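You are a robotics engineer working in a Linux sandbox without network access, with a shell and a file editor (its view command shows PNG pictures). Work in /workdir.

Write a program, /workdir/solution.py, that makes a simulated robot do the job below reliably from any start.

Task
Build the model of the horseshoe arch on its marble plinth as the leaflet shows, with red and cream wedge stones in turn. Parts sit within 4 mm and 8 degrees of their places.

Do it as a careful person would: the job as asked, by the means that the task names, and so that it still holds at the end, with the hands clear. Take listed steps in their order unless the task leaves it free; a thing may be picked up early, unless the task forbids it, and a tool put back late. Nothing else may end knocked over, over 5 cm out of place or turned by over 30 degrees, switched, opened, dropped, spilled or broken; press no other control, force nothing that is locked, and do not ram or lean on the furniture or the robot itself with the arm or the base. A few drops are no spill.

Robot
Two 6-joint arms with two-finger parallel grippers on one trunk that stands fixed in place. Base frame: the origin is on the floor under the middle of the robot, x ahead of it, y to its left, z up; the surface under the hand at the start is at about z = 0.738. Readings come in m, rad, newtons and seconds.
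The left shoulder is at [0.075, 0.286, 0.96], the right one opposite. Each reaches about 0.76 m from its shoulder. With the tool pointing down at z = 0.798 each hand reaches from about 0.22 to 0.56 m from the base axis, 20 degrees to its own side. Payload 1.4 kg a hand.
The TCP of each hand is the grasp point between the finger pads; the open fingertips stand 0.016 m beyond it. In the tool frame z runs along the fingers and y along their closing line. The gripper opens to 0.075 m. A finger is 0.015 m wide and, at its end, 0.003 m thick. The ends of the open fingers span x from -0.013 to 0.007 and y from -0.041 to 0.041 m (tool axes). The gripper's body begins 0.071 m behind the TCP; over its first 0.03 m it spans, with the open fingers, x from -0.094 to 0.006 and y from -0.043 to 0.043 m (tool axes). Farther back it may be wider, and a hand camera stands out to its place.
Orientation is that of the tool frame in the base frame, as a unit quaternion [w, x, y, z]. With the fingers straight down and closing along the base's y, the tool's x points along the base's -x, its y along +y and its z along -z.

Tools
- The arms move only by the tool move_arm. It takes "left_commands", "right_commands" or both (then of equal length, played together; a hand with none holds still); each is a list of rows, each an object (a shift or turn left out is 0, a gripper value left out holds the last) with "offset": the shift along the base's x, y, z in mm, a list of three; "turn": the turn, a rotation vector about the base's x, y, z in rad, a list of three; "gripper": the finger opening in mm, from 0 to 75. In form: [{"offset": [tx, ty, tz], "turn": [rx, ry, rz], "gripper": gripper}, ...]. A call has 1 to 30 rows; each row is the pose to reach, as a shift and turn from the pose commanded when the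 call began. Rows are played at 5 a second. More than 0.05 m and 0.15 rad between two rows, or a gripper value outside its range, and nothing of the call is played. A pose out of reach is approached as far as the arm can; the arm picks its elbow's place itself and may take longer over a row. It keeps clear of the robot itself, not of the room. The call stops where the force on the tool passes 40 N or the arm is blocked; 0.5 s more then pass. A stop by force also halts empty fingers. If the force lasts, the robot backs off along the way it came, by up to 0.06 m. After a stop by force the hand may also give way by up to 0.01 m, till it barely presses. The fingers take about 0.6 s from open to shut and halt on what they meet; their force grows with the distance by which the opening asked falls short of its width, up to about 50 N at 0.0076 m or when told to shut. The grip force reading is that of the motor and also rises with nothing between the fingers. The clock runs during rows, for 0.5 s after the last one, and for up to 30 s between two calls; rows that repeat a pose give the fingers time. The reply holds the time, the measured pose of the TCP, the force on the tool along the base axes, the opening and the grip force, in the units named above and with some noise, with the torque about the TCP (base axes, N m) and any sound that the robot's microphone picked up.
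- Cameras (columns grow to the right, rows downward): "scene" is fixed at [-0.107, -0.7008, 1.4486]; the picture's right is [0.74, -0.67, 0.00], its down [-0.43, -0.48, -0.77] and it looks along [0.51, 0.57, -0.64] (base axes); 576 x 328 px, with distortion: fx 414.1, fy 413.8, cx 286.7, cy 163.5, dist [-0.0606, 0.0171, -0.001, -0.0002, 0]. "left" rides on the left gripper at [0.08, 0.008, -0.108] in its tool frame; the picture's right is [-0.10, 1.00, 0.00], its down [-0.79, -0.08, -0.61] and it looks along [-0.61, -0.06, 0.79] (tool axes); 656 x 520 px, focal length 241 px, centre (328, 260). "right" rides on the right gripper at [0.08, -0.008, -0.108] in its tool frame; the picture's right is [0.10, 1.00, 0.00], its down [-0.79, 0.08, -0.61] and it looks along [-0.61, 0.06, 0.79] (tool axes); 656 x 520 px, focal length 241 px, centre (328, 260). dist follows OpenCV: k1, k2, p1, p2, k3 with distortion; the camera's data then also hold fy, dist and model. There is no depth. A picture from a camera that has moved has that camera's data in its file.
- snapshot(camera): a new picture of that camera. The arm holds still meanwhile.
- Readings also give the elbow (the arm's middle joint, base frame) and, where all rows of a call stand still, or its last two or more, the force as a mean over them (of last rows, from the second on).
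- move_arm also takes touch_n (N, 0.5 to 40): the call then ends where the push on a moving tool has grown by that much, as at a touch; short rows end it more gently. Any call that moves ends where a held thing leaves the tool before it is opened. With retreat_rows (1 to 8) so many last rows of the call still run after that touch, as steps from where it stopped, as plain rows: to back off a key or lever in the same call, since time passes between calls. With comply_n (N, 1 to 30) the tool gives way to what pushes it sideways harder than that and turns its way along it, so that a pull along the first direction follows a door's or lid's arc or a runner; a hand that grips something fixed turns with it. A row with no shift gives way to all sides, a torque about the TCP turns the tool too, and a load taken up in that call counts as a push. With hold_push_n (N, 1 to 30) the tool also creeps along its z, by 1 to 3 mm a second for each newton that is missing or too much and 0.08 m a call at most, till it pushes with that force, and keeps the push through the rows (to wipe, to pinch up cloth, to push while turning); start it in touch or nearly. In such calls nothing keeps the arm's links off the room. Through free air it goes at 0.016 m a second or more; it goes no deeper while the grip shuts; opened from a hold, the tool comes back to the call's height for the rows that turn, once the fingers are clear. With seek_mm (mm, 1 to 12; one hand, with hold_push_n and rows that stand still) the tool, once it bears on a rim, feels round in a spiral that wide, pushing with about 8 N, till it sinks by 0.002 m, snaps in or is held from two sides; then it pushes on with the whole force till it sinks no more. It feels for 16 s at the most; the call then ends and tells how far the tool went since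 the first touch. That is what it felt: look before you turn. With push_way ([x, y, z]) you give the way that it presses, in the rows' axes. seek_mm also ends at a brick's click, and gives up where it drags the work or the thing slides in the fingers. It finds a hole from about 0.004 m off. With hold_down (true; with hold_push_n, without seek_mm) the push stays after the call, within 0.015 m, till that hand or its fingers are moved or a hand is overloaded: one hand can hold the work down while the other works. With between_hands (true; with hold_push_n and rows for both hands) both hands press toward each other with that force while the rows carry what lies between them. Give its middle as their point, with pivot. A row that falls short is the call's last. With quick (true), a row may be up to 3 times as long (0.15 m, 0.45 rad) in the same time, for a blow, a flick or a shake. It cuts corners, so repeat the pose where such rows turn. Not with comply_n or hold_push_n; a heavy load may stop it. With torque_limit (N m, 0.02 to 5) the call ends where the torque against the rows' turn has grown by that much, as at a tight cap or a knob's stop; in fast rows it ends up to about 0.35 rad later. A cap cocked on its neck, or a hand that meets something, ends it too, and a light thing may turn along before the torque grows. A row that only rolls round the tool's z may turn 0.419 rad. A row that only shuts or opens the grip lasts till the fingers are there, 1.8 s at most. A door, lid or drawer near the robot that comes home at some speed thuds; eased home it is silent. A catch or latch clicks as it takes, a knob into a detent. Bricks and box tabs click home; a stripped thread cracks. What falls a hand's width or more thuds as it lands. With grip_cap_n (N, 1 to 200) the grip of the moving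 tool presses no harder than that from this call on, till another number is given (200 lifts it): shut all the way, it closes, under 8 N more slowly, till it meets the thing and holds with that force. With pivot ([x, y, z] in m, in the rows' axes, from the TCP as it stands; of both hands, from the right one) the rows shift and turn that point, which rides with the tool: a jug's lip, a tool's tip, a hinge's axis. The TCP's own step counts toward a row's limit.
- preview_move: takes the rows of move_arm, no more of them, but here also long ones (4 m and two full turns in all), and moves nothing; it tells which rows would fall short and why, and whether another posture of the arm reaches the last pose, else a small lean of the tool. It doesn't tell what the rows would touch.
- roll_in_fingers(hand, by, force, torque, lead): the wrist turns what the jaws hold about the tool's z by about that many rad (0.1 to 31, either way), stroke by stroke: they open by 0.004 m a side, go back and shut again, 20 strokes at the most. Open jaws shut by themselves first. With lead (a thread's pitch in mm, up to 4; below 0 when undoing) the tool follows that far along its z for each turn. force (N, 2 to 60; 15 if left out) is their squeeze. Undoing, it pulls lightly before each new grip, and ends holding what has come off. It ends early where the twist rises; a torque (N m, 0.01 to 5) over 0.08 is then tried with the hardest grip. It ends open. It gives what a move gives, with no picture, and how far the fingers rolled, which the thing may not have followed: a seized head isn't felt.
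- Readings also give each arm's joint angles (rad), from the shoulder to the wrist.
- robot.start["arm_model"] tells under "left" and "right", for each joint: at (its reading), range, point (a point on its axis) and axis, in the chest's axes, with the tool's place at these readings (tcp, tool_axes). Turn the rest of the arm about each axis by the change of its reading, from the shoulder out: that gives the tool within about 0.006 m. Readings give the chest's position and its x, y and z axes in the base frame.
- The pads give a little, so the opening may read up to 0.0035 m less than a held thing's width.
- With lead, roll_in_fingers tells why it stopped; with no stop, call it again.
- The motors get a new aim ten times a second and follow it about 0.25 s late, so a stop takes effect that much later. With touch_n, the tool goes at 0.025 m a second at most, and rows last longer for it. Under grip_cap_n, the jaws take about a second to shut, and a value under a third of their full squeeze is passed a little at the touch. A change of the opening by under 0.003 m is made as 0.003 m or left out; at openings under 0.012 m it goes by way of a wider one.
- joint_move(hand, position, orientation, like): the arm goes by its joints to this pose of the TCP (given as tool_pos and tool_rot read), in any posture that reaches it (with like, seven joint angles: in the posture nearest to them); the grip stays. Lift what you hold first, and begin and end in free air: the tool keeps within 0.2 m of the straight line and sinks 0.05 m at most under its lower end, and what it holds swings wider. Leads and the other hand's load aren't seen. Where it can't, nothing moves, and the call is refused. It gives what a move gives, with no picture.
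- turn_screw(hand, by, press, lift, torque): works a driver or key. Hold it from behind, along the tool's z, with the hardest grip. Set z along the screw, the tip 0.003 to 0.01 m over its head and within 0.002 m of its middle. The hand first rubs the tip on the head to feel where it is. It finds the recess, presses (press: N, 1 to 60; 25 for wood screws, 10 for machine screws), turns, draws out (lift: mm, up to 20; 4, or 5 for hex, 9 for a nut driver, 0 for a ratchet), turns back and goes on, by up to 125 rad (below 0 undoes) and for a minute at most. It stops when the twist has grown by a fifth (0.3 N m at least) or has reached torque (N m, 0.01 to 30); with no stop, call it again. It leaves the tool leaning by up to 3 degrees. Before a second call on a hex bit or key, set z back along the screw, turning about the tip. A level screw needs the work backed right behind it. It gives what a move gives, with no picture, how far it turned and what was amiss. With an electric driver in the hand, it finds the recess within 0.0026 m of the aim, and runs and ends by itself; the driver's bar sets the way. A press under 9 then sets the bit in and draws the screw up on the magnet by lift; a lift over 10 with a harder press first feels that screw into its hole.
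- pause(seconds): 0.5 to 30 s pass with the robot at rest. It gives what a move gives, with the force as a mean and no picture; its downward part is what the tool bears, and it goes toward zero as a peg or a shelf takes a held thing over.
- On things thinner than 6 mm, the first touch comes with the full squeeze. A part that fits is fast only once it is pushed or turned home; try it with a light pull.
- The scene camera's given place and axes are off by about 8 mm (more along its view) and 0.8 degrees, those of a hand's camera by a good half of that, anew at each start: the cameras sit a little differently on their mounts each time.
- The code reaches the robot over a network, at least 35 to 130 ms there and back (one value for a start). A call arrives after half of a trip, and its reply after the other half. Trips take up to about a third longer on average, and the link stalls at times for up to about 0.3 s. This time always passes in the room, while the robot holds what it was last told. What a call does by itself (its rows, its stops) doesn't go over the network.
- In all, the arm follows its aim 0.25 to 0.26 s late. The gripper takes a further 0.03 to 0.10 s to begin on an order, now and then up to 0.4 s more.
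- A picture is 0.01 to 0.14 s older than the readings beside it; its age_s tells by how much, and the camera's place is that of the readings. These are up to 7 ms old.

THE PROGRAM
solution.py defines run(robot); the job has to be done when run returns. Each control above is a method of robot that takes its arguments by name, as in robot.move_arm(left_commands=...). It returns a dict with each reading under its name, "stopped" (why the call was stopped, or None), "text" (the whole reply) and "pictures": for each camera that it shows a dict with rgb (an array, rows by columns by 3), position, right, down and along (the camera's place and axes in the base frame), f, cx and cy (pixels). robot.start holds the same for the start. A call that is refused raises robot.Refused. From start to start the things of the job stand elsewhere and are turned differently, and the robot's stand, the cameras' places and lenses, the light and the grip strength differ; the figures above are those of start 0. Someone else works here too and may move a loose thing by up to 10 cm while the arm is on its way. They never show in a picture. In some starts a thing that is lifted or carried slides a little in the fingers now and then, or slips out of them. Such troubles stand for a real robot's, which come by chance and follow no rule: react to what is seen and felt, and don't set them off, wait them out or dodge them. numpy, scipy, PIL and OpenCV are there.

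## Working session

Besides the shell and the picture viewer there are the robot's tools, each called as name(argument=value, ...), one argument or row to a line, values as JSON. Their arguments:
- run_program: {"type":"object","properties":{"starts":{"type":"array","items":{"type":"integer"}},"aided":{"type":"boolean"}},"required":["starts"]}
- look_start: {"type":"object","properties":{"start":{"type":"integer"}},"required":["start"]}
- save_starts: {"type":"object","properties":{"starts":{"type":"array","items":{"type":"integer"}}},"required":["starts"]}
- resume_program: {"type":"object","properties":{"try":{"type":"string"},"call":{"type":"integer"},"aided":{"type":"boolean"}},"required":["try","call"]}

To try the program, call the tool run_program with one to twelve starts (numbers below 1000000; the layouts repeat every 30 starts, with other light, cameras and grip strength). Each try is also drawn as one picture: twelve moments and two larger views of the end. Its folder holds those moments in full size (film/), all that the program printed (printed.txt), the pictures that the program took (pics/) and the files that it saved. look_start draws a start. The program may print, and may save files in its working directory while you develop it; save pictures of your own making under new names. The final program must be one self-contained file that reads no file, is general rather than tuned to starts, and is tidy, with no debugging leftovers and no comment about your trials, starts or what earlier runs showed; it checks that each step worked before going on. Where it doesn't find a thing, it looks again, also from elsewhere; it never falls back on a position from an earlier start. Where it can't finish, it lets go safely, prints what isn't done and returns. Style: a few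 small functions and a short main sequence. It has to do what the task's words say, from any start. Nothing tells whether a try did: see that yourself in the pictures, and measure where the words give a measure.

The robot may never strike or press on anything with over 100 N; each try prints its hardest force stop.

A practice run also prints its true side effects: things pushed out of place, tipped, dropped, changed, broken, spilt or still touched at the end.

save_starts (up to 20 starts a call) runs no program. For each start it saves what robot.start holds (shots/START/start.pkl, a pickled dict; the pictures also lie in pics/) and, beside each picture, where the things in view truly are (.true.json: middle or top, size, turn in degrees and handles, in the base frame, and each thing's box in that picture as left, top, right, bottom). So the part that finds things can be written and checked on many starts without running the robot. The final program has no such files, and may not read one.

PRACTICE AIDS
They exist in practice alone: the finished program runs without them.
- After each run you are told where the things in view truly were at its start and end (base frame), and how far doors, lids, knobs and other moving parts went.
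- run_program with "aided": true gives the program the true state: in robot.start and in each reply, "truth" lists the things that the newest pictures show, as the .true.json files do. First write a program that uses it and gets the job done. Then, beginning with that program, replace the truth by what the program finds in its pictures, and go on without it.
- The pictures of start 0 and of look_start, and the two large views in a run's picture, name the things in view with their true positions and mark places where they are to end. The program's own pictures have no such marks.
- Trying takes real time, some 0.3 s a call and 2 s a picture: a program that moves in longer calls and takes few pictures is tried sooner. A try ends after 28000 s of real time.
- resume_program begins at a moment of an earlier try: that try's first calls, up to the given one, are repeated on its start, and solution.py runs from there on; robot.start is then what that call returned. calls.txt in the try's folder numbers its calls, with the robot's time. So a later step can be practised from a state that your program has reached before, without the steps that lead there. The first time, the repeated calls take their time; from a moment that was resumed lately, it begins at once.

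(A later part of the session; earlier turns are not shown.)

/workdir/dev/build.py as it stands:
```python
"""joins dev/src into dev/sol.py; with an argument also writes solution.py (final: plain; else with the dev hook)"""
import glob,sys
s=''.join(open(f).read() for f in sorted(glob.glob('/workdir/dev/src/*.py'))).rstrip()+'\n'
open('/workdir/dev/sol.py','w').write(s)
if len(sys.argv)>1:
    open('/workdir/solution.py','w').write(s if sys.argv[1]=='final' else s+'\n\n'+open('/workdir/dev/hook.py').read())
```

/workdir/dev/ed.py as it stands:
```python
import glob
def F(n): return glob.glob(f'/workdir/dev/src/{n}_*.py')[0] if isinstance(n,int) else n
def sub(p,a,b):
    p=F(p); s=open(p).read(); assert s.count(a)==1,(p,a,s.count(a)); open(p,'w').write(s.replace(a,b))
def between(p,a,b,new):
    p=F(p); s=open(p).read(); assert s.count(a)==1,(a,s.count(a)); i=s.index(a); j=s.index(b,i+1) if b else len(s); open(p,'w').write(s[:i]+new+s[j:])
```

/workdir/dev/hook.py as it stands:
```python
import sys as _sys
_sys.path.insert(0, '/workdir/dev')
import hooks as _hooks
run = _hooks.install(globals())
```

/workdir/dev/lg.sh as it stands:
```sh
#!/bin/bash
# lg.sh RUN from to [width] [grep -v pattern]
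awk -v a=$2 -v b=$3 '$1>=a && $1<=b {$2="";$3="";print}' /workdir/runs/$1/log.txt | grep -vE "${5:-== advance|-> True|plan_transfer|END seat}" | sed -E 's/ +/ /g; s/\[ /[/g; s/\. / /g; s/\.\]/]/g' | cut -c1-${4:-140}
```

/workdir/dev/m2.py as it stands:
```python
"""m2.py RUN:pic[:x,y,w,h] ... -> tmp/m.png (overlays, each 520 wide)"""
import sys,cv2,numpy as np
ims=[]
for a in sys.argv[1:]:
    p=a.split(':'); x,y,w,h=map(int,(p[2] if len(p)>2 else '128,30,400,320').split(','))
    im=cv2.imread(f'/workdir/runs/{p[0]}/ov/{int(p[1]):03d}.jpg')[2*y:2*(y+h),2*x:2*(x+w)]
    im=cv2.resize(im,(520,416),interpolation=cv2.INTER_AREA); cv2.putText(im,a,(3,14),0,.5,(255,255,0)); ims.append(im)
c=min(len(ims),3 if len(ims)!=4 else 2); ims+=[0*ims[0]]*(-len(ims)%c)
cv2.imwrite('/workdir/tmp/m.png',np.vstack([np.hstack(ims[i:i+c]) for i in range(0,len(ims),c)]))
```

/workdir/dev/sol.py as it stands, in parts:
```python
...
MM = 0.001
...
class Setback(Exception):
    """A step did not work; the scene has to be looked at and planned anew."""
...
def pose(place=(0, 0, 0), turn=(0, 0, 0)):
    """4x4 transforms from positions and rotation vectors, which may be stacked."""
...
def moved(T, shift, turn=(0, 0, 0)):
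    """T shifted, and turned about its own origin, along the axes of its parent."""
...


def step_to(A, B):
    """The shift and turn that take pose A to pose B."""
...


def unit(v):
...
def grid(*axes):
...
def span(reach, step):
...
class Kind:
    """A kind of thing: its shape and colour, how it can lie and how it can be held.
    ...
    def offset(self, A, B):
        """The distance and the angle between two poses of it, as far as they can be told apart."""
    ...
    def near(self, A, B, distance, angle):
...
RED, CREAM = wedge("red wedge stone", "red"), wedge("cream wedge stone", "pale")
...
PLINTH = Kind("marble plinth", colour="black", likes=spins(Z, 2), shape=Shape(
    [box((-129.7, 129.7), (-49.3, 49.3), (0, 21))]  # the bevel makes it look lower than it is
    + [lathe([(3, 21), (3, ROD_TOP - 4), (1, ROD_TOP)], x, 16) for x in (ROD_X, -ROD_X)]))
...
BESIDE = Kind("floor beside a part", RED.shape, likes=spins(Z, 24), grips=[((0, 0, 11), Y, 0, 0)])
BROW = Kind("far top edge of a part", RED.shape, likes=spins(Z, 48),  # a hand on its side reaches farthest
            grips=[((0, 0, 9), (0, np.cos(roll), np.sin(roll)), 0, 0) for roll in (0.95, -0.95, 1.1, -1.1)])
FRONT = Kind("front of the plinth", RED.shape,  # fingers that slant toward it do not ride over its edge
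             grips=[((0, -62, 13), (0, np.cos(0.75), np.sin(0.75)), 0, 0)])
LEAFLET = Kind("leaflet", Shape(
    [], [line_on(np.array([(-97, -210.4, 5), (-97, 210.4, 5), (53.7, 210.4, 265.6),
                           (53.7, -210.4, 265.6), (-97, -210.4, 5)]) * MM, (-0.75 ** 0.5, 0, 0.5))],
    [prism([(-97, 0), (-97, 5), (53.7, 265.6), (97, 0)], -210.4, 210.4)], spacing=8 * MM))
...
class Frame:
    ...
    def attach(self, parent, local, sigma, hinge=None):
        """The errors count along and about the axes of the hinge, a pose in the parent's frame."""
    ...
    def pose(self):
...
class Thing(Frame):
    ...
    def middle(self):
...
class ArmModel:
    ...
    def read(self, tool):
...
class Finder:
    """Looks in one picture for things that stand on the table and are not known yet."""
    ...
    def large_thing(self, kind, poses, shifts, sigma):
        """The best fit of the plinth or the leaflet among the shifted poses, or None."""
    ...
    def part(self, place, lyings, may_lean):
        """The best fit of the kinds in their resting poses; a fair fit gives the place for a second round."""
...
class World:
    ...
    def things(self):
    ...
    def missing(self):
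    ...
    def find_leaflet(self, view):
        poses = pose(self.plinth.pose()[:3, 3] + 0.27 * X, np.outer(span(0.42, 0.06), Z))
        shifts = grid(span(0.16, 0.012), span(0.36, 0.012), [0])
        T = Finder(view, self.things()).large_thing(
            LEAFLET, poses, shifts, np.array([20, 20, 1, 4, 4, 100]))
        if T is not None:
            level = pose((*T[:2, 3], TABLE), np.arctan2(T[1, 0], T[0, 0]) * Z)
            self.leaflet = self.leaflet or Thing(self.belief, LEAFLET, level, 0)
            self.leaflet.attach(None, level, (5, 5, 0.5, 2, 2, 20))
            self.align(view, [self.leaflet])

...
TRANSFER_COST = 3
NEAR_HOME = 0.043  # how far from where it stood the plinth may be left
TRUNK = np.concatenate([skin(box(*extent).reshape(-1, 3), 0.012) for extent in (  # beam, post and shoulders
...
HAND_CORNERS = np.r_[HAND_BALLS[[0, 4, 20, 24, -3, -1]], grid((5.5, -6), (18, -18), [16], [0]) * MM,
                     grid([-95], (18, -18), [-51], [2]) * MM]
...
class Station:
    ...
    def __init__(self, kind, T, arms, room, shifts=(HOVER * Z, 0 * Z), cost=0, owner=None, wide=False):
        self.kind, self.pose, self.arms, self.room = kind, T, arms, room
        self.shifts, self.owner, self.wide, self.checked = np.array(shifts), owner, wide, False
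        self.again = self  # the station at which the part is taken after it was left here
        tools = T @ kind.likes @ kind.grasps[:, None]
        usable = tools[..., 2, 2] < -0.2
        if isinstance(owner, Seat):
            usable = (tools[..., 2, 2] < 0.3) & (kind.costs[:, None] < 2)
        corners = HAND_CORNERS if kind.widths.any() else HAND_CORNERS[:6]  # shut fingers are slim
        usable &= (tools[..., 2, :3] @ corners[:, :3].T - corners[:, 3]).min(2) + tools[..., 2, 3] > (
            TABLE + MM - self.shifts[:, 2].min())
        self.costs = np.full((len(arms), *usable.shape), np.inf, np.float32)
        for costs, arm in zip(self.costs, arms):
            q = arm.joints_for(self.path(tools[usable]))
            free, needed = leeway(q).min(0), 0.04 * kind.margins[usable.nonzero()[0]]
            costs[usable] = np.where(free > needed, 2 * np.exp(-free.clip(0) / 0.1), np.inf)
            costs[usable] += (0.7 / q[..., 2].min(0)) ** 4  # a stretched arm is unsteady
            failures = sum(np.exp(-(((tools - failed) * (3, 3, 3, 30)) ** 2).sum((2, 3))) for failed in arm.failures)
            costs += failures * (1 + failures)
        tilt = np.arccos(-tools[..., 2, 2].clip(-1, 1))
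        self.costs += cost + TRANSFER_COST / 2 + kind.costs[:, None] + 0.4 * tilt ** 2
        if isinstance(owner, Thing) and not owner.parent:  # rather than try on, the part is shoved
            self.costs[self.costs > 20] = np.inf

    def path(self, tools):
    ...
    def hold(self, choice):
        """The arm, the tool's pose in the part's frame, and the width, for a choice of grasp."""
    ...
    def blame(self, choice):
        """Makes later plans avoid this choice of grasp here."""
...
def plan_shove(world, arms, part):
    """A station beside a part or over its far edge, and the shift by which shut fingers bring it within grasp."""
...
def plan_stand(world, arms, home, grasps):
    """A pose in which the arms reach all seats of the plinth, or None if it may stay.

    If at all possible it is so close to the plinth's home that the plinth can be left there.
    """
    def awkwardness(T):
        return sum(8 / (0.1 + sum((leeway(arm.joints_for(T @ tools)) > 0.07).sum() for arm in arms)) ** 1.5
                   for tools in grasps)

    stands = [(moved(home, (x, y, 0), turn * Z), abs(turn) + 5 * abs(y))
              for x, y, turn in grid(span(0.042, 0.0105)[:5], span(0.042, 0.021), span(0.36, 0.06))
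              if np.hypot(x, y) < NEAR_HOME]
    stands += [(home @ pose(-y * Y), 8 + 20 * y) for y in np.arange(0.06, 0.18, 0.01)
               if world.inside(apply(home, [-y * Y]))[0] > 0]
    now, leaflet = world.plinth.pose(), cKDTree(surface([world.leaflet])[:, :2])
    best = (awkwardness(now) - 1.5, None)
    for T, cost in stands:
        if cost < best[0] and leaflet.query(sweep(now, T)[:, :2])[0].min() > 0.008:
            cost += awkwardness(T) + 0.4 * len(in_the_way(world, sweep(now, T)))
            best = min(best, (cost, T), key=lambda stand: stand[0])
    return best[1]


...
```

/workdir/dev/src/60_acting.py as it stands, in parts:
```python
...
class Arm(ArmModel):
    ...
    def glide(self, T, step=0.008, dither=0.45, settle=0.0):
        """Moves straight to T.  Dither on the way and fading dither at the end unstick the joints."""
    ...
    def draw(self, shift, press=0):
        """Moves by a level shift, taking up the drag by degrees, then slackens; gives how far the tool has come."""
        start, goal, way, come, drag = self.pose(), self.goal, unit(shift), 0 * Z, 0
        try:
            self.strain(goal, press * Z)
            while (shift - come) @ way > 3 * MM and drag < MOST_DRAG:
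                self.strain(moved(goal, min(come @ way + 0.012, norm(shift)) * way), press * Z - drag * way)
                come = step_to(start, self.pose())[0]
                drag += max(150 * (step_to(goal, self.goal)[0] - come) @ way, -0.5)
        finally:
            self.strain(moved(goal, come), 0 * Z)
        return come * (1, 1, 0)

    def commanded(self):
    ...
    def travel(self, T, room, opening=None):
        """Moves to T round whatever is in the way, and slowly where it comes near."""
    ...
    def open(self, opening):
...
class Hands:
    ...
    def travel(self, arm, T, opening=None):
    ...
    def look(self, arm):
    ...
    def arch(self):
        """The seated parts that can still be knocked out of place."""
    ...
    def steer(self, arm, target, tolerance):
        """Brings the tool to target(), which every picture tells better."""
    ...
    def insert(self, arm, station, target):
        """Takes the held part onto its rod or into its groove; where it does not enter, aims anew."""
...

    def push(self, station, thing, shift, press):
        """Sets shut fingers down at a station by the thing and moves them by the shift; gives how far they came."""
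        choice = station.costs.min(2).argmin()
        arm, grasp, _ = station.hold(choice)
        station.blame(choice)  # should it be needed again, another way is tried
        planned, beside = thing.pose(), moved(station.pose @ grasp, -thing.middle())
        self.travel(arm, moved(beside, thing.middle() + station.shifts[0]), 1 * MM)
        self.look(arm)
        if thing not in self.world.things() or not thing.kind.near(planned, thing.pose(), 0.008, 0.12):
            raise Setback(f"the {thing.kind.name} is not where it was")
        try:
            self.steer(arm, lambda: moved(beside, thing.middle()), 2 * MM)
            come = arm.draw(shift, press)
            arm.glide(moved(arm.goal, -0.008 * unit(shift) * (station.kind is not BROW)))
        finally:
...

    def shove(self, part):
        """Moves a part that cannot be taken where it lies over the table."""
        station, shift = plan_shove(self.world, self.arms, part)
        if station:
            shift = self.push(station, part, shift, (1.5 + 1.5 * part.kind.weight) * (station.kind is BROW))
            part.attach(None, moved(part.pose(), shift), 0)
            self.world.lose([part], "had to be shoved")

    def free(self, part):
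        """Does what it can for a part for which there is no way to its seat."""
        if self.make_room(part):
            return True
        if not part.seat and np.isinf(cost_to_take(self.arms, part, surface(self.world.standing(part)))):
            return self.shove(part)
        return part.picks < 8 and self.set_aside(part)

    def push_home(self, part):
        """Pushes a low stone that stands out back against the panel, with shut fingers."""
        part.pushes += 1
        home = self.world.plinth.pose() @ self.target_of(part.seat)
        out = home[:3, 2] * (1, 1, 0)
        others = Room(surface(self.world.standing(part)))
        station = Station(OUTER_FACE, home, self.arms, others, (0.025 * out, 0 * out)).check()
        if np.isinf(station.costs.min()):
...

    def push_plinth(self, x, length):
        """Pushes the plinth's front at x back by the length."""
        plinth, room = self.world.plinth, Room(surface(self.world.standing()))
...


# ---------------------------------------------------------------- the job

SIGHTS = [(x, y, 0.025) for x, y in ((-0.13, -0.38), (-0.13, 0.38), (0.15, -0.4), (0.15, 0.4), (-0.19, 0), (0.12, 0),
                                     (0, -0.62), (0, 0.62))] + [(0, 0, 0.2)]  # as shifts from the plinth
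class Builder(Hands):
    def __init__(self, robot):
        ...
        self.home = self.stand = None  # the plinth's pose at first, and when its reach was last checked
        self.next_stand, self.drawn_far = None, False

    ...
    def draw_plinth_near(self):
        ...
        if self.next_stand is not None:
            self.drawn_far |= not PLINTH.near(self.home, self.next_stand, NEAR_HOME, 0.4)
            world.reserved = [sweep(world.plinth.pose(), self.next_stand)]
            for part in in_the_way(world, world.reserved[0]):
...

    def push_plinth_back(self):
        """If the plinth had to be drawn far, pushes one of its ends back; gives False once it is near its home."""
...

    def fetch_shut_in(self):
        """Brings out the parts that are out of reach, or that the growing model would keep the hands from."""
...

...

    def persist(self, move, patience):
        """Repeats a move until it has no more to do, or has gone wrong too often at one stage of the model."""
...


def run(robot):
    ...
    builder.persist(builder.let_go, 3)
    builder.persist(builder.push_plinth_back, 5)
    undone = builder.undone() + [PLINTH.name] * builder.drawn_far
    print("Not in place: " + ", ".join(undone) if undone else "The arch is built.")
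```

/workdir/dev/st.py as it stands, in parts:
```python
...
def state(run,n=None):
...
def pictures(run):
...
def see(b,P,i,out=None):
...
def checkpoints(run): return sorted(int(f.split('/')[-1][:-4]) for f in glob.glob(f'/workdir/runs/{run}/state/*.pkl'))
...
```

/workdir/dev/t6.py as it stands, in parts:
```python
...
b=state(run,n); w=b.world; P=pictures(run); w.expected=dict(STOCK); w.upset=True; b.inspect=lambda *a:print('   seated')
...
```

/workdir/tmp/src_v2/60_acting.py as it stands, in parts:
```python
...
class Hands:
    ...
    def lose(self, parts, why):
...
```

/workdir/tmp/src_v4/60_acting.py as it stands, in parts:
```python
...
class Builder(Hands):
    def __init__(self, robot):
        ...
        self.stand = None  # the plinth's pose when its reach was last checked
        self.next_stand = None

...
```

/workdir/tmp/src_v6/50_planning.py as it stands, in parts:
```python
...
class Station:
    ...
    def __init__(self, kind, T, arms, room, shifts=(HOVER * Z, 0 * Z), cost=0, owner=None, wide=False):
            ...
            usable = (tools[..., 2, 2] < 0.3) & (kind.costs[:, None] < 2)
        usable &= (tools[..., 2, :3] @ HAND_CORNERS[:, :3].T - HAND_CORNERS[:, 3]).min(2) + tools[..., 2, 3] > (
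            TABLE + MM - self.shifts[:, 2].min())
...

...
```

```bash
cd /workdir/dev; export OMP_NUM_THREADS=1; mkdir -p ../tmp/src_pushback; cp src/*.py ../tmp/src_pushback/; cat > /tmp/e.py <<'E'
import sys; sys.path.insert(0,'/workdir/dev')
from ed import *
sub(20,'''FRONT = Kind("front of the plinth", RED.shape,  # fingers that slant toward it do not ride over its edge
             grips=[((0, -62, 13), (0, np.cos(0.75), np.sin(0.75)), 0, 0)])
''','')
sub(50,"""        corners = HAND_CORNERS if kind.widths.any() else HAND_CORNERS[:6]  # shut fingers are slim
        usable &= (tools[..., 2, :3] @ corners[:, :3].T - corners[:, 3]).min(2) + tools[..., 2, 3] > (""","""        usable &= (tools[..., 2, :3] @ HAND_CORNERS[:, :3].T - HAND_CORNERS[:, 3]).min(2) + tools[..., 2, 3] > (""")
sub(60,"""                come = step_to(start, self.pose())[0]
""","""                come = step_to(start, self.pose())[0] * (1, 1, 0)
""")
sub(60,"""        return come * (1, 1, 0)
""","""        return come
""")
s=open('/workdir/dev/src/60_acting.py').read()
def cut(s,a,b,new=''):
    i=s.index(a); j=s.index(b,i); return s[:i]+new+s[j:]
s=cut(s,"    def push(self, station","    def free(self",'''    def shove(self, part):
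        """Moves a part that cannot be taken where it lies over the table, with shut fingers."""
        station, shift = plan_shove(self.world, self.arms, part)
        if not station:
            return False
        choice = station.costs.min(2).argmin()
        arm, grasp, _ = station.hold(choice)
        station.blame(choice)  # should it be needed again, another way is tried
        planned, beside = part.pose(), moved(station.pose @ grasp, -part.middle())
        self.travel(arm, moved(beside, part.middle() + station.shifts[0]), 1 * MM)
        self.look(arm)
        if part not in self.world.parts or not part.kind.near(planned, part.pose(), 0.008, 0.12):
            raise Setback(f"the {part.kind.name} is not where it was")
        try:
            self.steer(arm, lambda: moved(beside, part.middle()), 2 * MM)
            come = arm.draw(shift, (1.5 + 1.5 * part.kind.weight) * (station.kind is BROW))
            arm.glide(moved(arm.goal, -0.008 * unit(shift) * (station.kind is BESIDE)))
        finally:
            arm.glide(moved(arm.goal, station.shifts[0]))
        part.attach(None, moved(part.pose(), come), 0)
        self.world.lose([part], "had to be shoved")

''')
s=cut(s,"\n    def push_plinth(self","\n\n# ---------------------------------------------------------------- the job")
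s=cut(s,"    def push_plinth_back","    def fetch_shut_in")
open('/workdir/dev/src/60_acting.py','w').write(s)
sub(60,"self.next_stand, self.drawn_far = None, False","self.next_stand = None")
sub(60,"""            self.drawn_far |= not PLINTH.near(self.home, self.next_stand, NEAR_HOME, 0.4)
""","")
sub(60,"""    builder.persist(builder.push_plinth_back, 5)
    undone = builder.undone() + [PLINTH.name] * builder.drawn_far
    print("Not in place: " + ", ".join(undone) if undone else "The arch is built.")""","""    builder.report()""")
sub(60,'''    def persist(self, move''','''    def report(self):
        away = 0 if self.home is None else PLINTH.offset(self.home, self.world.plinth.pose())[0]
        if away > 0.05:
            print(f"The plinth stays {100 * away:.0f} cm from where it stood; pushing it back would loosen the arch.")
        print("Not in place: " + ", ".join(self.undone()) if self.undone() else "The arch is built.")

    def persist(self, move''')
sub(50,"NEAR_HOME = 0.043  # how far from where it stood the plinth may be left","NEAR_HOME = 0.043  # how far the plinth may be moved and still count as standing where it stood")
sub(50,"If at all possible it is so close to the plinth's home that the plinth can be left there.","It is near the plinth's home unless the model cannot be built there.")
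E
python /tmp/e.py; cp cfg0.json cfg.json; python build.py x; diff ../tmp/src_pushback/60_acting.py src/60_acting.py | head -150; ./lg.sh 051_start1056 0 70 200 | head -70
```

```text
113c113
<                 come = step_to(start, self.pose())[0]
---
>                 come = step_to(start, self.pose())[0] * (1, 1, 0)
117c117
<         return come * (1, 1, 0)
---
>         return come
410,411c410,414
<     def push(self, station, thing, shift, press):
<         """Sets shut fingers down at a station by the thing and moves them by the shift; gives how far they came."""
---
>     def shove(self, part):
>         """Moves a part that cannot be taken where it lies over the table, with shut fingers."""
>         station, shift = plan_shove(self.world, self.arms, part)
>         if not station:
>             return False
415,416c418,419
<         planned, beside = thing.pose(), moved(station.pose @ grasp, -thing.middle())
<         self.travel(arm, moved(beside, thing.middle() + station.shifts[0]), 1 * MM)
---
>         planned, beside = part.pose(), moved(station.pose @ grasp, -part.middle())
>         self.travel(arm, moved(beside, part.middle() + station.shifts[0]), 1 * MM)
418,419c421,422
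<         if thing not in self.world.things() or not thing.kind.near(planned, thing.pose(), 0.008, 0.12):
<             raise Setback(f"the {thing.kind.name} is not where it was")
---
>         if part not in self.world.parts or not part.kind.near(planned, part.pose(), 0.008, 0.12):
>             raise Setback(f"the {part.kind.name} is not where it was")
421,423c424,426
<             self.steer(arm, lambda: moved(beside, thing.middle()), 2 * MM)
<             come = arm.draw(shift, press)
<             arm.glide(moved(arm.goal, -0.008 * unit(shift) * (station.kind is not BROW)))
---
>             self.steer(arm, lambda: moved(beside, part.middle()), 2 * MM)
>             come = arm.draw(shift, (1.5 + 1.5 * part.kind.weight) * (station.kind is BROW))
>             arm.glide(moved(arm.goal, -0.008 * unit(shift) * (station.kind is BESIDE)))
426,434c429,430
<         return come
< 
<     def shove(self, part):
<         """Moves a part that cannot be taken where it lies over the table."""
<         station, shift = plan_shove(self.world, self.arms, part)
<         if station:
<             shift = self.push(station, part, shift, (1.5 + 1.5 * part.kind.weight) * (station.kind is BROW))
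<             part.attach(None, moved(part.pose(), shift), 0)
<             self.world.lose([part], "had to be shoved")
---
>         part.attach(None, moved(part.pose(), come), 0)
>         self.world.lose([part], "had to be shoved")
500,511d495
<     def push_plinth(self, x, length):
<         """Pushes the plinth's front at x back by the length."""
<         plinth, room = self.world.plinth, Room(surface(self.world.standing()))
<         back = plinth.pose()[:3, 1]
<         station = Station(FRONT, plinth.pose() @ pose(x * X), self.arms, room, (HOVER * Z - 0.02 * back, 0 * Z)).check()
<         if np.isinf(station.costs.min()):
<             raise Setback("the hands do not get at the plinth")
<         shift = self.push(station, plinth, (length + 0.01) * back, 3) - 0.01 * back
<         self.world.note_drag(x, shift)
<         if shift @ back < length / 2:
<             raise Setback("the plinth does not slide")
< 
523c507
<         self.next_stand, self.drawn_far = None, False
---
>         self.next_stand = None
589d572
<             self.drawn_far |= not PLINTH.near(self.home, self.next_stand, NEAR_HOME, 0.4)
601,614d583
<     def push_plinth_back(self):
<         """If the plinth had to be drawn far, pushes one of its ends back; gives False once it is near its home."""
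<         if self.drawn_far:
<             self.looks.clear()
<             self.inspect(self.arch())
<             now = self.world.plinth.pose()
<             gaps = {x: apply(inv(now) @ self.home, x * X)[1] for x in (0.108, -0.108)}
<             x = max(gaps, key=gaps.get)
<             length = min(0.02 + (gaps[x] - gaps[-x]) / 1.3, gaps[x], 0.045)
<             self.drawn_far = length > 0.01 and not PLINTH.near(self.home, now, 0.033, 0.25)
<             if self.drawn_far:
<                 self.push_plinth(x, length)
<         return self.drawn_far
< 
689a659,664
>     def report(self):
>         away = 0 if self.home is None else PLINTH.offset(self.home, self.world.plinth.pose())[0]
>         if away > 0.05:
>             print(f"The plinth stays {100 * away:.0f} cm from where it stood; pushing it back would loosen the arch.")
>         print("Not in place: " + ", ".join(self.undone()) if self.undone() else "The arch is built.")
> 
708,710c683
<     builder.persist(builder.push_plinth_back, 5)
<     undone = builder.undone() + [PLINTH.name] * builder.drawn_far
<     print("Not in place: " + ", ".join(undone) if undone else "The arch is built.")
---
>     builder.report()
0 survey
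0 look_at [500 10 738] [left]
3 find_plinth
3 pic1 l off [1.3 1.4 -0 ] [3 -2 -0] w75.0 n0
3 look_at [500 -10 738] [right]
6 find_plinth
6 pic2 r off [4.5 -0.5 0.7] [-21 -42 7] w75.0 n2 mar 0.79/0.9 cre 0.81/1.0 red 0.64/1.0
6 look_at [300 546 818] [right]
8 pic3 r off [1.3 2.9 -4.6] [-8 1 -3] w75.0 n5 mar 0.85/1.0 cre 0.85/1.0 red 0.74/1.0
8 look_at [301 548 818] [right]
10 pic4 r off [-5.4 0.7 2.1] [-9 0 -1] w75.0 n6 mar 0.84/1.0 cre 0.87/0.9 red 0.79/1.0
10 look_at [301 548 818] [right]
12 pic5 r off [-1 0.6 -0.6] [-7 0 -3] w75.0 n6 mar 0.77/1.0 cre 0.86/1.0 red 0.72/1.0
12 look_at [301 548 818] [left]
15 pic6 l off [6.7 6.7 -7.5] [-51 -51 143] w75.0 n15 mar 0.64/1.0 red 0.40/0.6 cre 0.97/1.0 LOW red[224 438]
15 look_at [300 547 818] [left]
17 pic7 l off [-2.8 3 1.1] [25 -24 -9] w75.0 n16 mar 0.72/1.0 red 0.77/1.0 red 0.62/0.8 LOW leaflet[458 846]
17 look_at [300 546 818] [left]
19 pic8 l off [2 -2.9 0.2] [-5 -3 -9] w75.0 n16 mar 0.62/1.0 cre 0.86/1.0 red 0.67/0.4
19 look_at [171 166 763]
21 pic9 l off [0.4 1.1 -0.9] [6 0 6] w75.0 n16 mar 0.47/0.0 cre 0.92/1.0 red 0.66/1.0
21 look_at [171 926 763]
23 pic10 l off [3.5 -1.9 1 ] [-3 -2 -11] w75.0 n16 sha 0.84/0.5 red 0.71/1.0
23 look_at [451 146 763]
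25 pic11 l off [0.7 2 -1.3] [4 4 8] w75.0 n16 mar 0.62/0.1 cre 0.81/1.0 red 0.70/0.6
25 look_at [451 946 763]
25 look_at [111 546 763]
27 pic12 l off [1 -1.7 -0.1] [-9 0 -6] w75.0 n16 mar 0.74/0.9 red 0.65/1.0 cre 0.74/1.0
27 look_at [421 546 763]
29 pic13 l off [-1.6 1.3 0.7] [7 2 12] w75.0 n17 mar 0.73/1.0 cre 0.64/1.0 cap 0.89/1.0 LOW leaflet[373 895]
29 look_at [660 175 756]
31 pic14 l off [-0.7 2.3 1.9] [2 2 8] w75.0 n17 foo 0.79/1.0 spr 0.86/1.0
31 look_at [301 -74 763]
34 pic15 r off [-0.6 -2.6 -2.2] [-0 6 -3] w75.0 n17 mar 0.80/0.7 red 0.69/0.3 spr 0.71/1.0 LOW leaflet[373 895] cream[123 642] foot[7 790] cream[160 532] red[40 649]
34 look_at [301 1166 763]
34 look_at [301 546 938]
37 pic16 l off [-1.3 0.2 -1.4] [1 2 4] w75.0 n17 mar 0.67/1.0 cap 0.84/1.0 cre 0.63/1.0
37 look_at [451 173 763]
39 pic17 l off [-0.3 2.6 1.8] [6 -3 7] w75.0 n18 cre 0.59/1.0 red 0.66/0.5
39 look_at [-47 748 763]
41 pic18 l off [2.3 0 -1.3] [-10 -5 -6] w75.0 n18 sha 0.70/1.0 cre 0.72/0.6
41 look_at [676 342 763]
43 pic19 l off [-0.3 1.6 -3.7] [5 8 7] w75.0 n18 foo 0.78/1.0 red 0.58/1.0
43 look_at [152 946 763]
45 pic20 l off [3.6 -1.8 0.5] [1 -4 -7] w75.0 n18 cap 0.98/0.2 red 0.59/1.0 LOW leaflet[373 895]
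45 look_at [157 421 763]
47 pic21 l off [-1.3 1.1 0.7] [4 3 4] w75.0 n18 mar 0.60/0.4 red 0.47/1.0 cre 0.83/0.6
47 look_at [391 624 763]
49 pic22 l off [-2.3 -0 -4.9] [-12 15 3] w75.0 n18 mar 0.72/0.8 cap 0.90/1.0 cre 0.79/1.0
49 look_at [707 77 763]
51 pic23 l off [-0.9 2.8 0.6] [-1 5 9] w75.0 n18 spr 0.71/1.0 tym 0.10/0.3
51 look_at [-106 1014 763]
53 pic24 l off [3.1 -0.4 -0.9] [-2 -6 -9] w75.0 n18 sha 0.80/0.2 tym 0.86/1.0
53 look_at [301 546 938]
55 pic25 l off [-0.2 2.4 -2.8] [4 7 11] w75.0 n18 mar 0.70/0.9 cap 0.85/1.0 cre 0.68/0.3
55 forget tympanum[429 -141]
55 draw_plinth_near
55 plan_stand [left right] [300 545 738]
55 -> [269 545 738]
55 pull_rod 0.072 [-38 -6 0]
57 pic26 l off [0.3 -0.1 2.5] [-5 -7 9] w30.6 n17 mar 0.66/1.0 cre 0.56/0.2 red 0.66/1.0
60 pic27 l off [0.3 -0 -1.2] [-3 -1 -1] w30.6 n17 mar 0.63/0.6 red 0.66/1.0 cap 0.83/1.0
```

```bash
cd /workdir/dev; export OMP_NUM_THREADS=1; grep -c "push_plinth\|drawn_far" src/*.py; python m2.py 051_start1056:7 051_start1056:10 051_start1056:13 051_start1056:20
```

```text
src/10_geometry.py:0
src/20_parts.py:0
src/30_belief.py:0
src/40_finding.py:0
src/50_planning.py:0
src/60_acting.py:0
```

View /workdir/tmp/m.png

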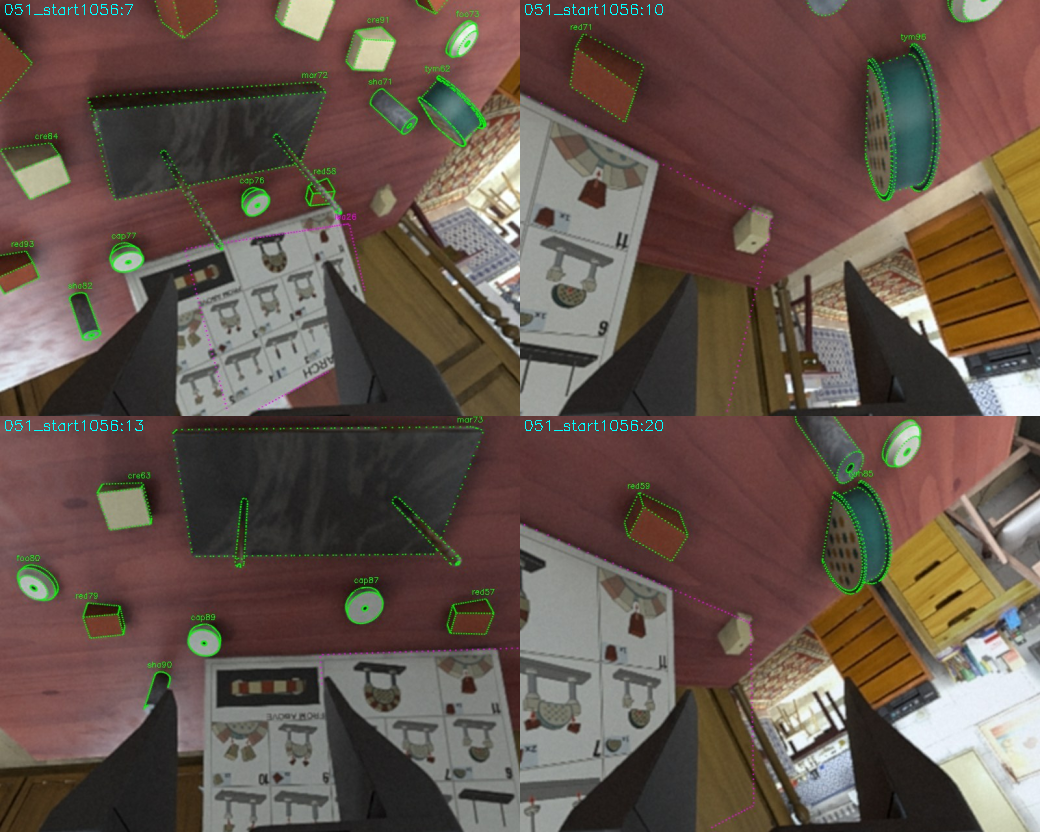

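```bash
cd /workdir/dev; export OMP_NUM_THREADS=1; cat st.py t6.py; cat > t28.py <<'E'
from st import *
import glob,os
seen=set()
for d in sorted(glob.glob('/workdir/runs/*/state'),reverse=True):
    run=d.split('/')[-2]; s=run.split('start')[1]
    if s in seen: continue
    try:
        cs=checkpoints(run); b=state(run,cs[1]); w=b.world
        P=b.home if getattr(b,'home',None) is not None else w.plinth.pose()
        R=inv(P)@w.leaflet.pose()
        print(run,'plinth',np.degrees(np.arctan2(P[1,1],P[0,1])).round(),'leaf',(R[:2,3]*1e3).round(),(np.degrees(np.arctan2(R[1,0],R[0,0]))-90).round(),end=' | '); seen.add(s)
    except Exception as e: pass
E
python t28.py; sed -n '/^class Thing/,/^class [A-SU-Z]/p' src/30_belief.py
```

```text
"""load a checkpoint: from st import *; b=state(run,n)"""
from ctl import *
import sol,hooks,glob,json,time
G=vars(sol)
def state(run,n=None):
    if n is None: n=max(int(f.split('/')[-1][:-4]) for f in glob.glob(f'/workdir/runs/{run}/state/*.pkl'))
    b=hooks.load(G,f'/workdir/runs/{run}/state/{n}.pkl')
    for a in b.arms: a.__dict__.setdefault('failures',[])
    return b
def pictures(run):
    st,L=replies(run); out={}; w={h:st[h+'_width'] for h in SIDES}
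    files=[f for f in sorted(glob.glob(f'/workdir/runs/{run}/pics/*.png'),key=lambda f:int(f.split('/')[-1].split('_')[0])) if not f.split('/')[-1].startswith('000')]
    files=files[-sum(l[1]=='snapshot' for l in L):]
    for n,name,kw,r in L:
        if name=='snapshot':
            h=kw['camera']; out[len(out)+1]=(h,r['pictures'][h],files[len(out)],w[h])
        else: w={h:r[h+'_width'] for h in SIDES}
    return out
def see(b,P,i,out=None):
    h,p,f,w=P[i]; p=dict(p,rgb=cv2.imread(f)[...,::-1]); arm=b.arms[h=='right']; arm.width=w
    v=b.world.observe(arm,p)
    if out: cv2.imwrite('/workdir/tmp/m.png',hooks.overlay(G,b.world,v,p['rgb']))
    return v
def calls(run):
    """call number of each picture"""
    return {i+1:l[0] for i,l in enumerate(l for l in replies(run)[1] if l[1]=='snapshot')}
def checkpoints(run): return sorted(int(f.split('/')[-1][:-4]) for f in glob.glob(f'/workdir/runs/{run}/state/*.pkl'))
np.set_printoptions(precision=1,suppress=True,linewidth=200)
def show(st,ch):
    for i,c in enumerate(ch):
        for s in (st[i].again,st[i+1]):
            arm,g,w=s.hold(c); T=s.pose@g
            print('   ',arm.hand[0],(s.pose[:3,3]*1e3).round(),'down',-s.pose[2,:3],'gap %.1f'%(s.shifts[-1,2]*1e3),'tilt %.0f'%np.degrees(np.arccos(-T[2,2])),'w%.0f'%(w*1e3),'grip',apply(g,PINCH)*1e3,'cost %.1f'%s.costs.min(2).ravel()[c])
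def loose(w):
    for p in w.loose(): print('  ',p.kind.name,(p.middle()*1e3).round(),'down',-p.pose()[2,:3],p.confirmed())
"""replay a search: t6.py RUN state firstpic lastpic"""
from st import *
run,n,a,z=sys.argv[1],*map(int,sys.argv[2:5])
b=state(run,n); w=b.world; P=pictures(run); w.expected=dict(STOCK); w.upset=True; b.inspect=lambda *a:print('   seated')
old=list(w.parts); print([k.name for k in w.missing()])
for i in range(a,z+1):
    t=time.time(); v=see(b,P,i); b.find_seated(v)
    print(i,round(time.time()-t),*[f"{p.kind.name[:3]}{(apply(inv(w.plinth.pose()),p.middle())*1e3).round()} t{np.degrees(np.arccos(p.pose()[2,2])):.0f} m{p.match or 0:.2f}/{p.share:.1f} {'C'*p.confirmed()}" for p in w.parts if p not in old])
    if not w.missing() and 'all' not in sys.argv: break
cv2.imwrite('/workdir/tmp/m.png',hooks.overlay(G,w,v,cv2.imread(P[i][2])[...,::-1]))
051_start65 plinth 4.0 leaf [ 22. 318.] 2.0 | 051_start25 plinth -2.0 leaf [ 14. 271.] -4.0 | 051_start1056 plinth 36.0 leaf [-243.  286.] 2.0 | 051_start1044 plinth 6.0 leaf [ 36. 247.] -5.0 | 051_start1029 plinth -2.0 leaf [-161.  167.] 3.0 | 051_start1009 plinth 8.0 leaf [-28. 298.] -12.0 | 051_start1003 plinth 6.0 leaf [ 73. 273.] -3.0 | 030_start96 plinth -13.0 leaf [-75. 291.] 2.0 | class Thing(Frame):
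    def __init__(self, belief, kind, local, sigma, parent=None):
        super().__init__(belief, local, sigma, parent)
        self.kind = kind
        self.seat, self.astray = None, False  # astray: found to be off its seat
        self.picks = self.pushes = 0
        self.match, self.share = None, 0  # how well and how much of it the last picture showed
        self.judged_from = np.inf  # the distance from which its kind was last told
        self.seen_from = []

    def middle(self):
        return apply(self.pose(), self.kind.shape.middle)

    def shows(self):
        return self.share > 0.3 and (self.match or 0) > GOOD_MATCH

    def amiss(self):
        faint = self.kind.round and isinstance(self.parent, ArmModel)  # the fingers hide its clearest edges
        return self.share > 0.5 and (self.match or 0) < FAIR_MATCH - 0.12 * faint

    def in_place(self):
        """Whether it is near enough to its seat; the depth, which pictures tell worst, counts least.

        A stone that a push can still set right is held to a stricter measure.
        """
        shift = apply(self.relative() - self.seat.local, self.kind.shape.middle) * (1, 0.4, 0.9)
        angle = self.kind.offset(self.relative(), self.seat.local)[1]
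        limit = (2.2, 2.8, 3.1)[self.pushes] if self.stands_out() else 2.9
        return norm(shift) < limit * MM and angle < (0.09 if self.kind is SPRINGER else 0.12)

    def stands_out(self):
        """Whether it is a low stone that a push toward the panel would bring nearer to its seat."""
        return self.seat.low and self.pushes < 3 and 1.5 * MM < (inv(self.seat.local) @ self.relative())[2, 3] < 0.012

    def confirmed(self):
        return bool(self.seat) or any(norm(eye - self.seen_from[0]) > 0.04 for eye in self.seen_from)


def camera_pose(picture):
    axes = np.column_stack([picture[axis] for axis in ("right", "down", "along")])
    return pose(picture["position"], Rotation.from_matrix(axes).as_rotvec())


def tool_pose(reply, hand):
    turn = Rotation.from_quat(np.roll(reply[hand + "_tool_rot"], -1))
    return pose(reply[hand + "_tool_pos"], turn.as_rotvec())


class ArmModel:
```

```bash
cd /workdir/dev; export OMP_NUM_THREADS=1; cat > /tmp/e.py <<'E'
import sys; sys.path.insert(0,'/workdir/dev')
from ed import *
sub(40,"""        poses = pose(self.plinth.pose()[:3, 3] + 0.27 * X, np.outer(span(0.42, 0.06), Z))
        shifts = grid(span(0.16, 0.012), span(0.36, 0.012), [0])
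        T = Finder(view, self.things()).large_thing(
            LEAFLET, poses, shifts, np.array([20, 20, 1, 4, 4, 100]))
""","""        \"\"\"Finds the leaflet, which stands somewhere behind the plinth.\"\"\"
        behind = self.plinth.pose() @ pose(0.27 * Y, np.pi / 2 * Z)
        poses = behind @ pose(turn=np.outer(span(0.6, 0.06), Z))
        shifts = grid(span(0.18, 0.012), span(0.36, 0.012), [0]) @ behind[:3, :3].T
        T = Finder(view, self.things()).large_thing(LEAFLET, poses, shifts, np.array([20, 20, 1, 4, 4, 100]))
""")
E
python /tmp/e.py; python build.py; cat > t29.py <<'E'
from st import *
for run in sys.argv[1:]:
    b=state(run,0); w=b.world; P=pictures(run); out=[]
    for i in range(1,15):
        t=time.time(); see(b,P,i)
        if w.leaflet: L=w.leaflet.pose(); out.append(f"{i}:{L[0,3]*1e3:.0f},{L[1,3]*1e3:.0f},{np.degrees(np.arctan2(L[1,0],L[0,0])):.0f} m{w.leaflet.match or 0:.2f}/{w.leaflet.share:.1f}")
    print(run,len(w.parts),[k.name for k in w.missing()],*out)
E
python t29.py 051_start1056 051_start25 051_start65 051_start1009 & python t29.py 051_start1003 051_start1029 051_start1044 050_start1056; wait
```

```text
051_start1003 18 ['cream wedge stone'] 1:900,-49,5 m0.92/0.4 2:897,-53,4 m0.93/0.8 3:897,-53,3 m0.93/0.8 4:897,-53,3 m0.73/0.8 5:897,-54,3 m0.93/0.8 6:896,-55,3 m0.88/0.8 7:895,-55,3 m0.90/0.9 8:895,-55,3 m0.83/0.2 9:895,-55,3 m0.93/0.1 10:895,-55,3 m0.79/0.2 11:895,-55,3 m0.86/0.1 12:895,-55,3 m0.86/0.1 13:895,-55,3 m0.93/0.1 14:896,-55,3 m0.88/0.1
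051_start1029 18 [] 1:784,195,2 m0.95/0.5 2:785,192,1 m0.90/0.6 3:786,191,1 m0.93/0.9 4:786,191,1 m0.96/0.9 5:786,190,1 m0.88/0.7 6:786,189,1 m0.86/1.0 7:786,189,1 m0.81/0.8 8:786,189,1 m0.75/0.5 9:786,189,1 m0.86/0.3 10:786,189,1 m0.89/0.6 11:786,189,1 m0.95/0.2 12:786,189,1 m0.83/0.6 13:786,189,1 m0.93/0.1 14:786,189,1 m0.00/0.0
051_start1044 18 [] 1:879,25,1 m0.95/0.6 2:881,26,1 m0.94/0.8 3:881,26,1 m0.81/0.8 4:881,26,1 m0.92/0.8 5:881,25,1 m0.88/0.9 6:881,26,2 m0.76/0.8 7:881,26,2 m0.93/0.9 8:881,26,2 m0.93/0.3 9:881,26,2 m0.49/0.3 10:881,26,2 m0.81/0.5 11:881,26,2 m0.74/0.9 12:881,26,2 m0.87/0.2 13:881,26,2 m0.85/0.1 14:881,26,2 m0.96/0.2
051_start1056 18 [] 2:492,766,37 m0.83/0.9 3:493,768,38 m0.87/0.9 4:493,768,37 m0.85/0.8 5:493,768,37 m0.81/0.8 6:493,768,37 m0.35/0.3 7:493,769,37 m0.85/0.5 8:493,769,38 m0.75/0.5 9:493,769,38 m0.00/0.0 10:493,769,38 m0.21/0.3 11:493,769,38 m0.00/0.1 12:493,769,38 m0.37/0.3 13:493,771,38 m0.73/0.7 14:493,771,38 m0.00/0.0
051_start25 18 [] 1:862,42,-6 m0.84/0.8 2:863,42,-6 m0.90/0.8 3:863,43,-6 m0.83/0.7 4:863,43,-6 m0.68/0.8 5:863,43,-6 m0.81/0.8 6:863,42,-6 m0.93/0.9 7:863,42,-6 m0.84/0.8 8:863,42,-6 m0.87/0.8 9:863,42,-6 m0.95/0.4 10:863,42,-6 m0.86/0.4 11:863,42,-6 m0.89/0.3 12:863,42,-6 m0.87/0.5 13:863,42,-6 m0.85/0.1 14:863,42,-6 m0.85/0.1
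051_start65 19 [] 1:907,-7,6 m0.67/0.7 2:910,-8,6 m0.89/0.8 3:911,-9,6 m0.95/0.9 4:910,-8,6 m0.74/0.8 5:910,-8,6 m0.95/0.6 6:909,-9,6 m0.91/0.8 7:908,-9,6 m0.96/0.8 8:908,-9,6 m0.91/0.3 9:909,-9,6 m0.00/0.0 10:909,-9,6 m0.00/0.0 11:909,-9,6 m0.00/0.0 12:909,-9,6 m0.00/0.0 13:909,-9,6 m0.74/0.4 14:909,-9,6 m0.86/0.3
051_start1009 18 [] 1:785,-173,-3 m0.92/0.5 2:784,-175,-4 m0.92/0.8 3:784,-174,-3 m0.91/0.5 4:784,-174,-3 m0.89/0.8 5:784,-174,-4 m0.89/0.4 6:783,-174,-4 m0.87/0.7 7:783,-174,-4 m0.85/0.4 8:783,-175,-4 m0.40/0.1 9:783,-175,-4 m0.96/0.3 10:783,-175,-4 m0.93/0.4 11:783,-175,-4 m0.94/0.1 12:783,-175,-3 m0.96/0.3 13:783,-175,-3 m0.95/0.3 14:783,-175,-3 m0.00/0.0Traceback (most recent call last):
  File "/workdir/dev/t29.py", line 3, in <module>
    b=state(run,0); w=b.world; P=pictures(run); out=[]
  File "/workdir/dev/st.py", line 7, in state
    b=hooks.load(G,f'/workdir/runs/{run}/state/{n}.pkl')
  File "/workdir/dev/hooks.py", line 23, in load
    b=U(open(path,'rb')).load()
        ~~~~^^^^^^^^^^^
FileNotFoundError: [Errno 2] No such file or directory: '/workdir/runs/050_start1056/state/0.pkl'
```

```bash
cd /workdir/dev; export OMP_NUM_THREADS=1; cp cfg0.json cfg.json; python build.py x; ls ../runs/055_start25 ../runs/055_start25/film; ls ../STOP; df -h /workdir | tail -1; cat sc.py
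```

```text
../runs/055_start25:
calls.txt
film
film.png
log.txt
ov
pics
printed.txt
replies.pkl
solution.py
state

../runs/055_start25/film:
00_1554s.png
01_1554s.png
02_1660s.png
03_1660s.png
04_1660s.png
05_1660s.png
06_1754s.png
07_1754s.png
08_1754s.png
09_1754s.png
10_1757s.png
11_1757s.png
/dev/vda        252G  4.6G   77G   6% /
"""sc.py PREFIX: last true offsets per seat and the setbacks"""
from ts import *
import glob,re
for d in sorted(glob.glob(f'/workdir/runs/{sys.argv[1]}_*')):
    run=d.split('/')[-1]; last={}
    for n,O,T,P in track(run): last.update(O)
    w=sorted(last,key=lambda i:-norm(last[i][0]))[:2]
    print(run[4:],len(last),*[f"s{i}:{norm(last[i][0]):.1f}" for i in w],'yaw %.0f'%max([abs(last[i][2]) for i in last if i>5]+[0]),end=' | ')
    prev=None
    for l in open(d+'/log.txt'):
        if 'PRINT Setback' in l:
            t=l.split('Setback: ')[1].strip().replace('the ','').replace(' wedge stone','')[:45]
            print(l.split()[0] if t==prev else f"; {t} {l.split()[0]}",end=' '); prev=t
    print()ls: cannot access '../STOP': No such file or directory
```

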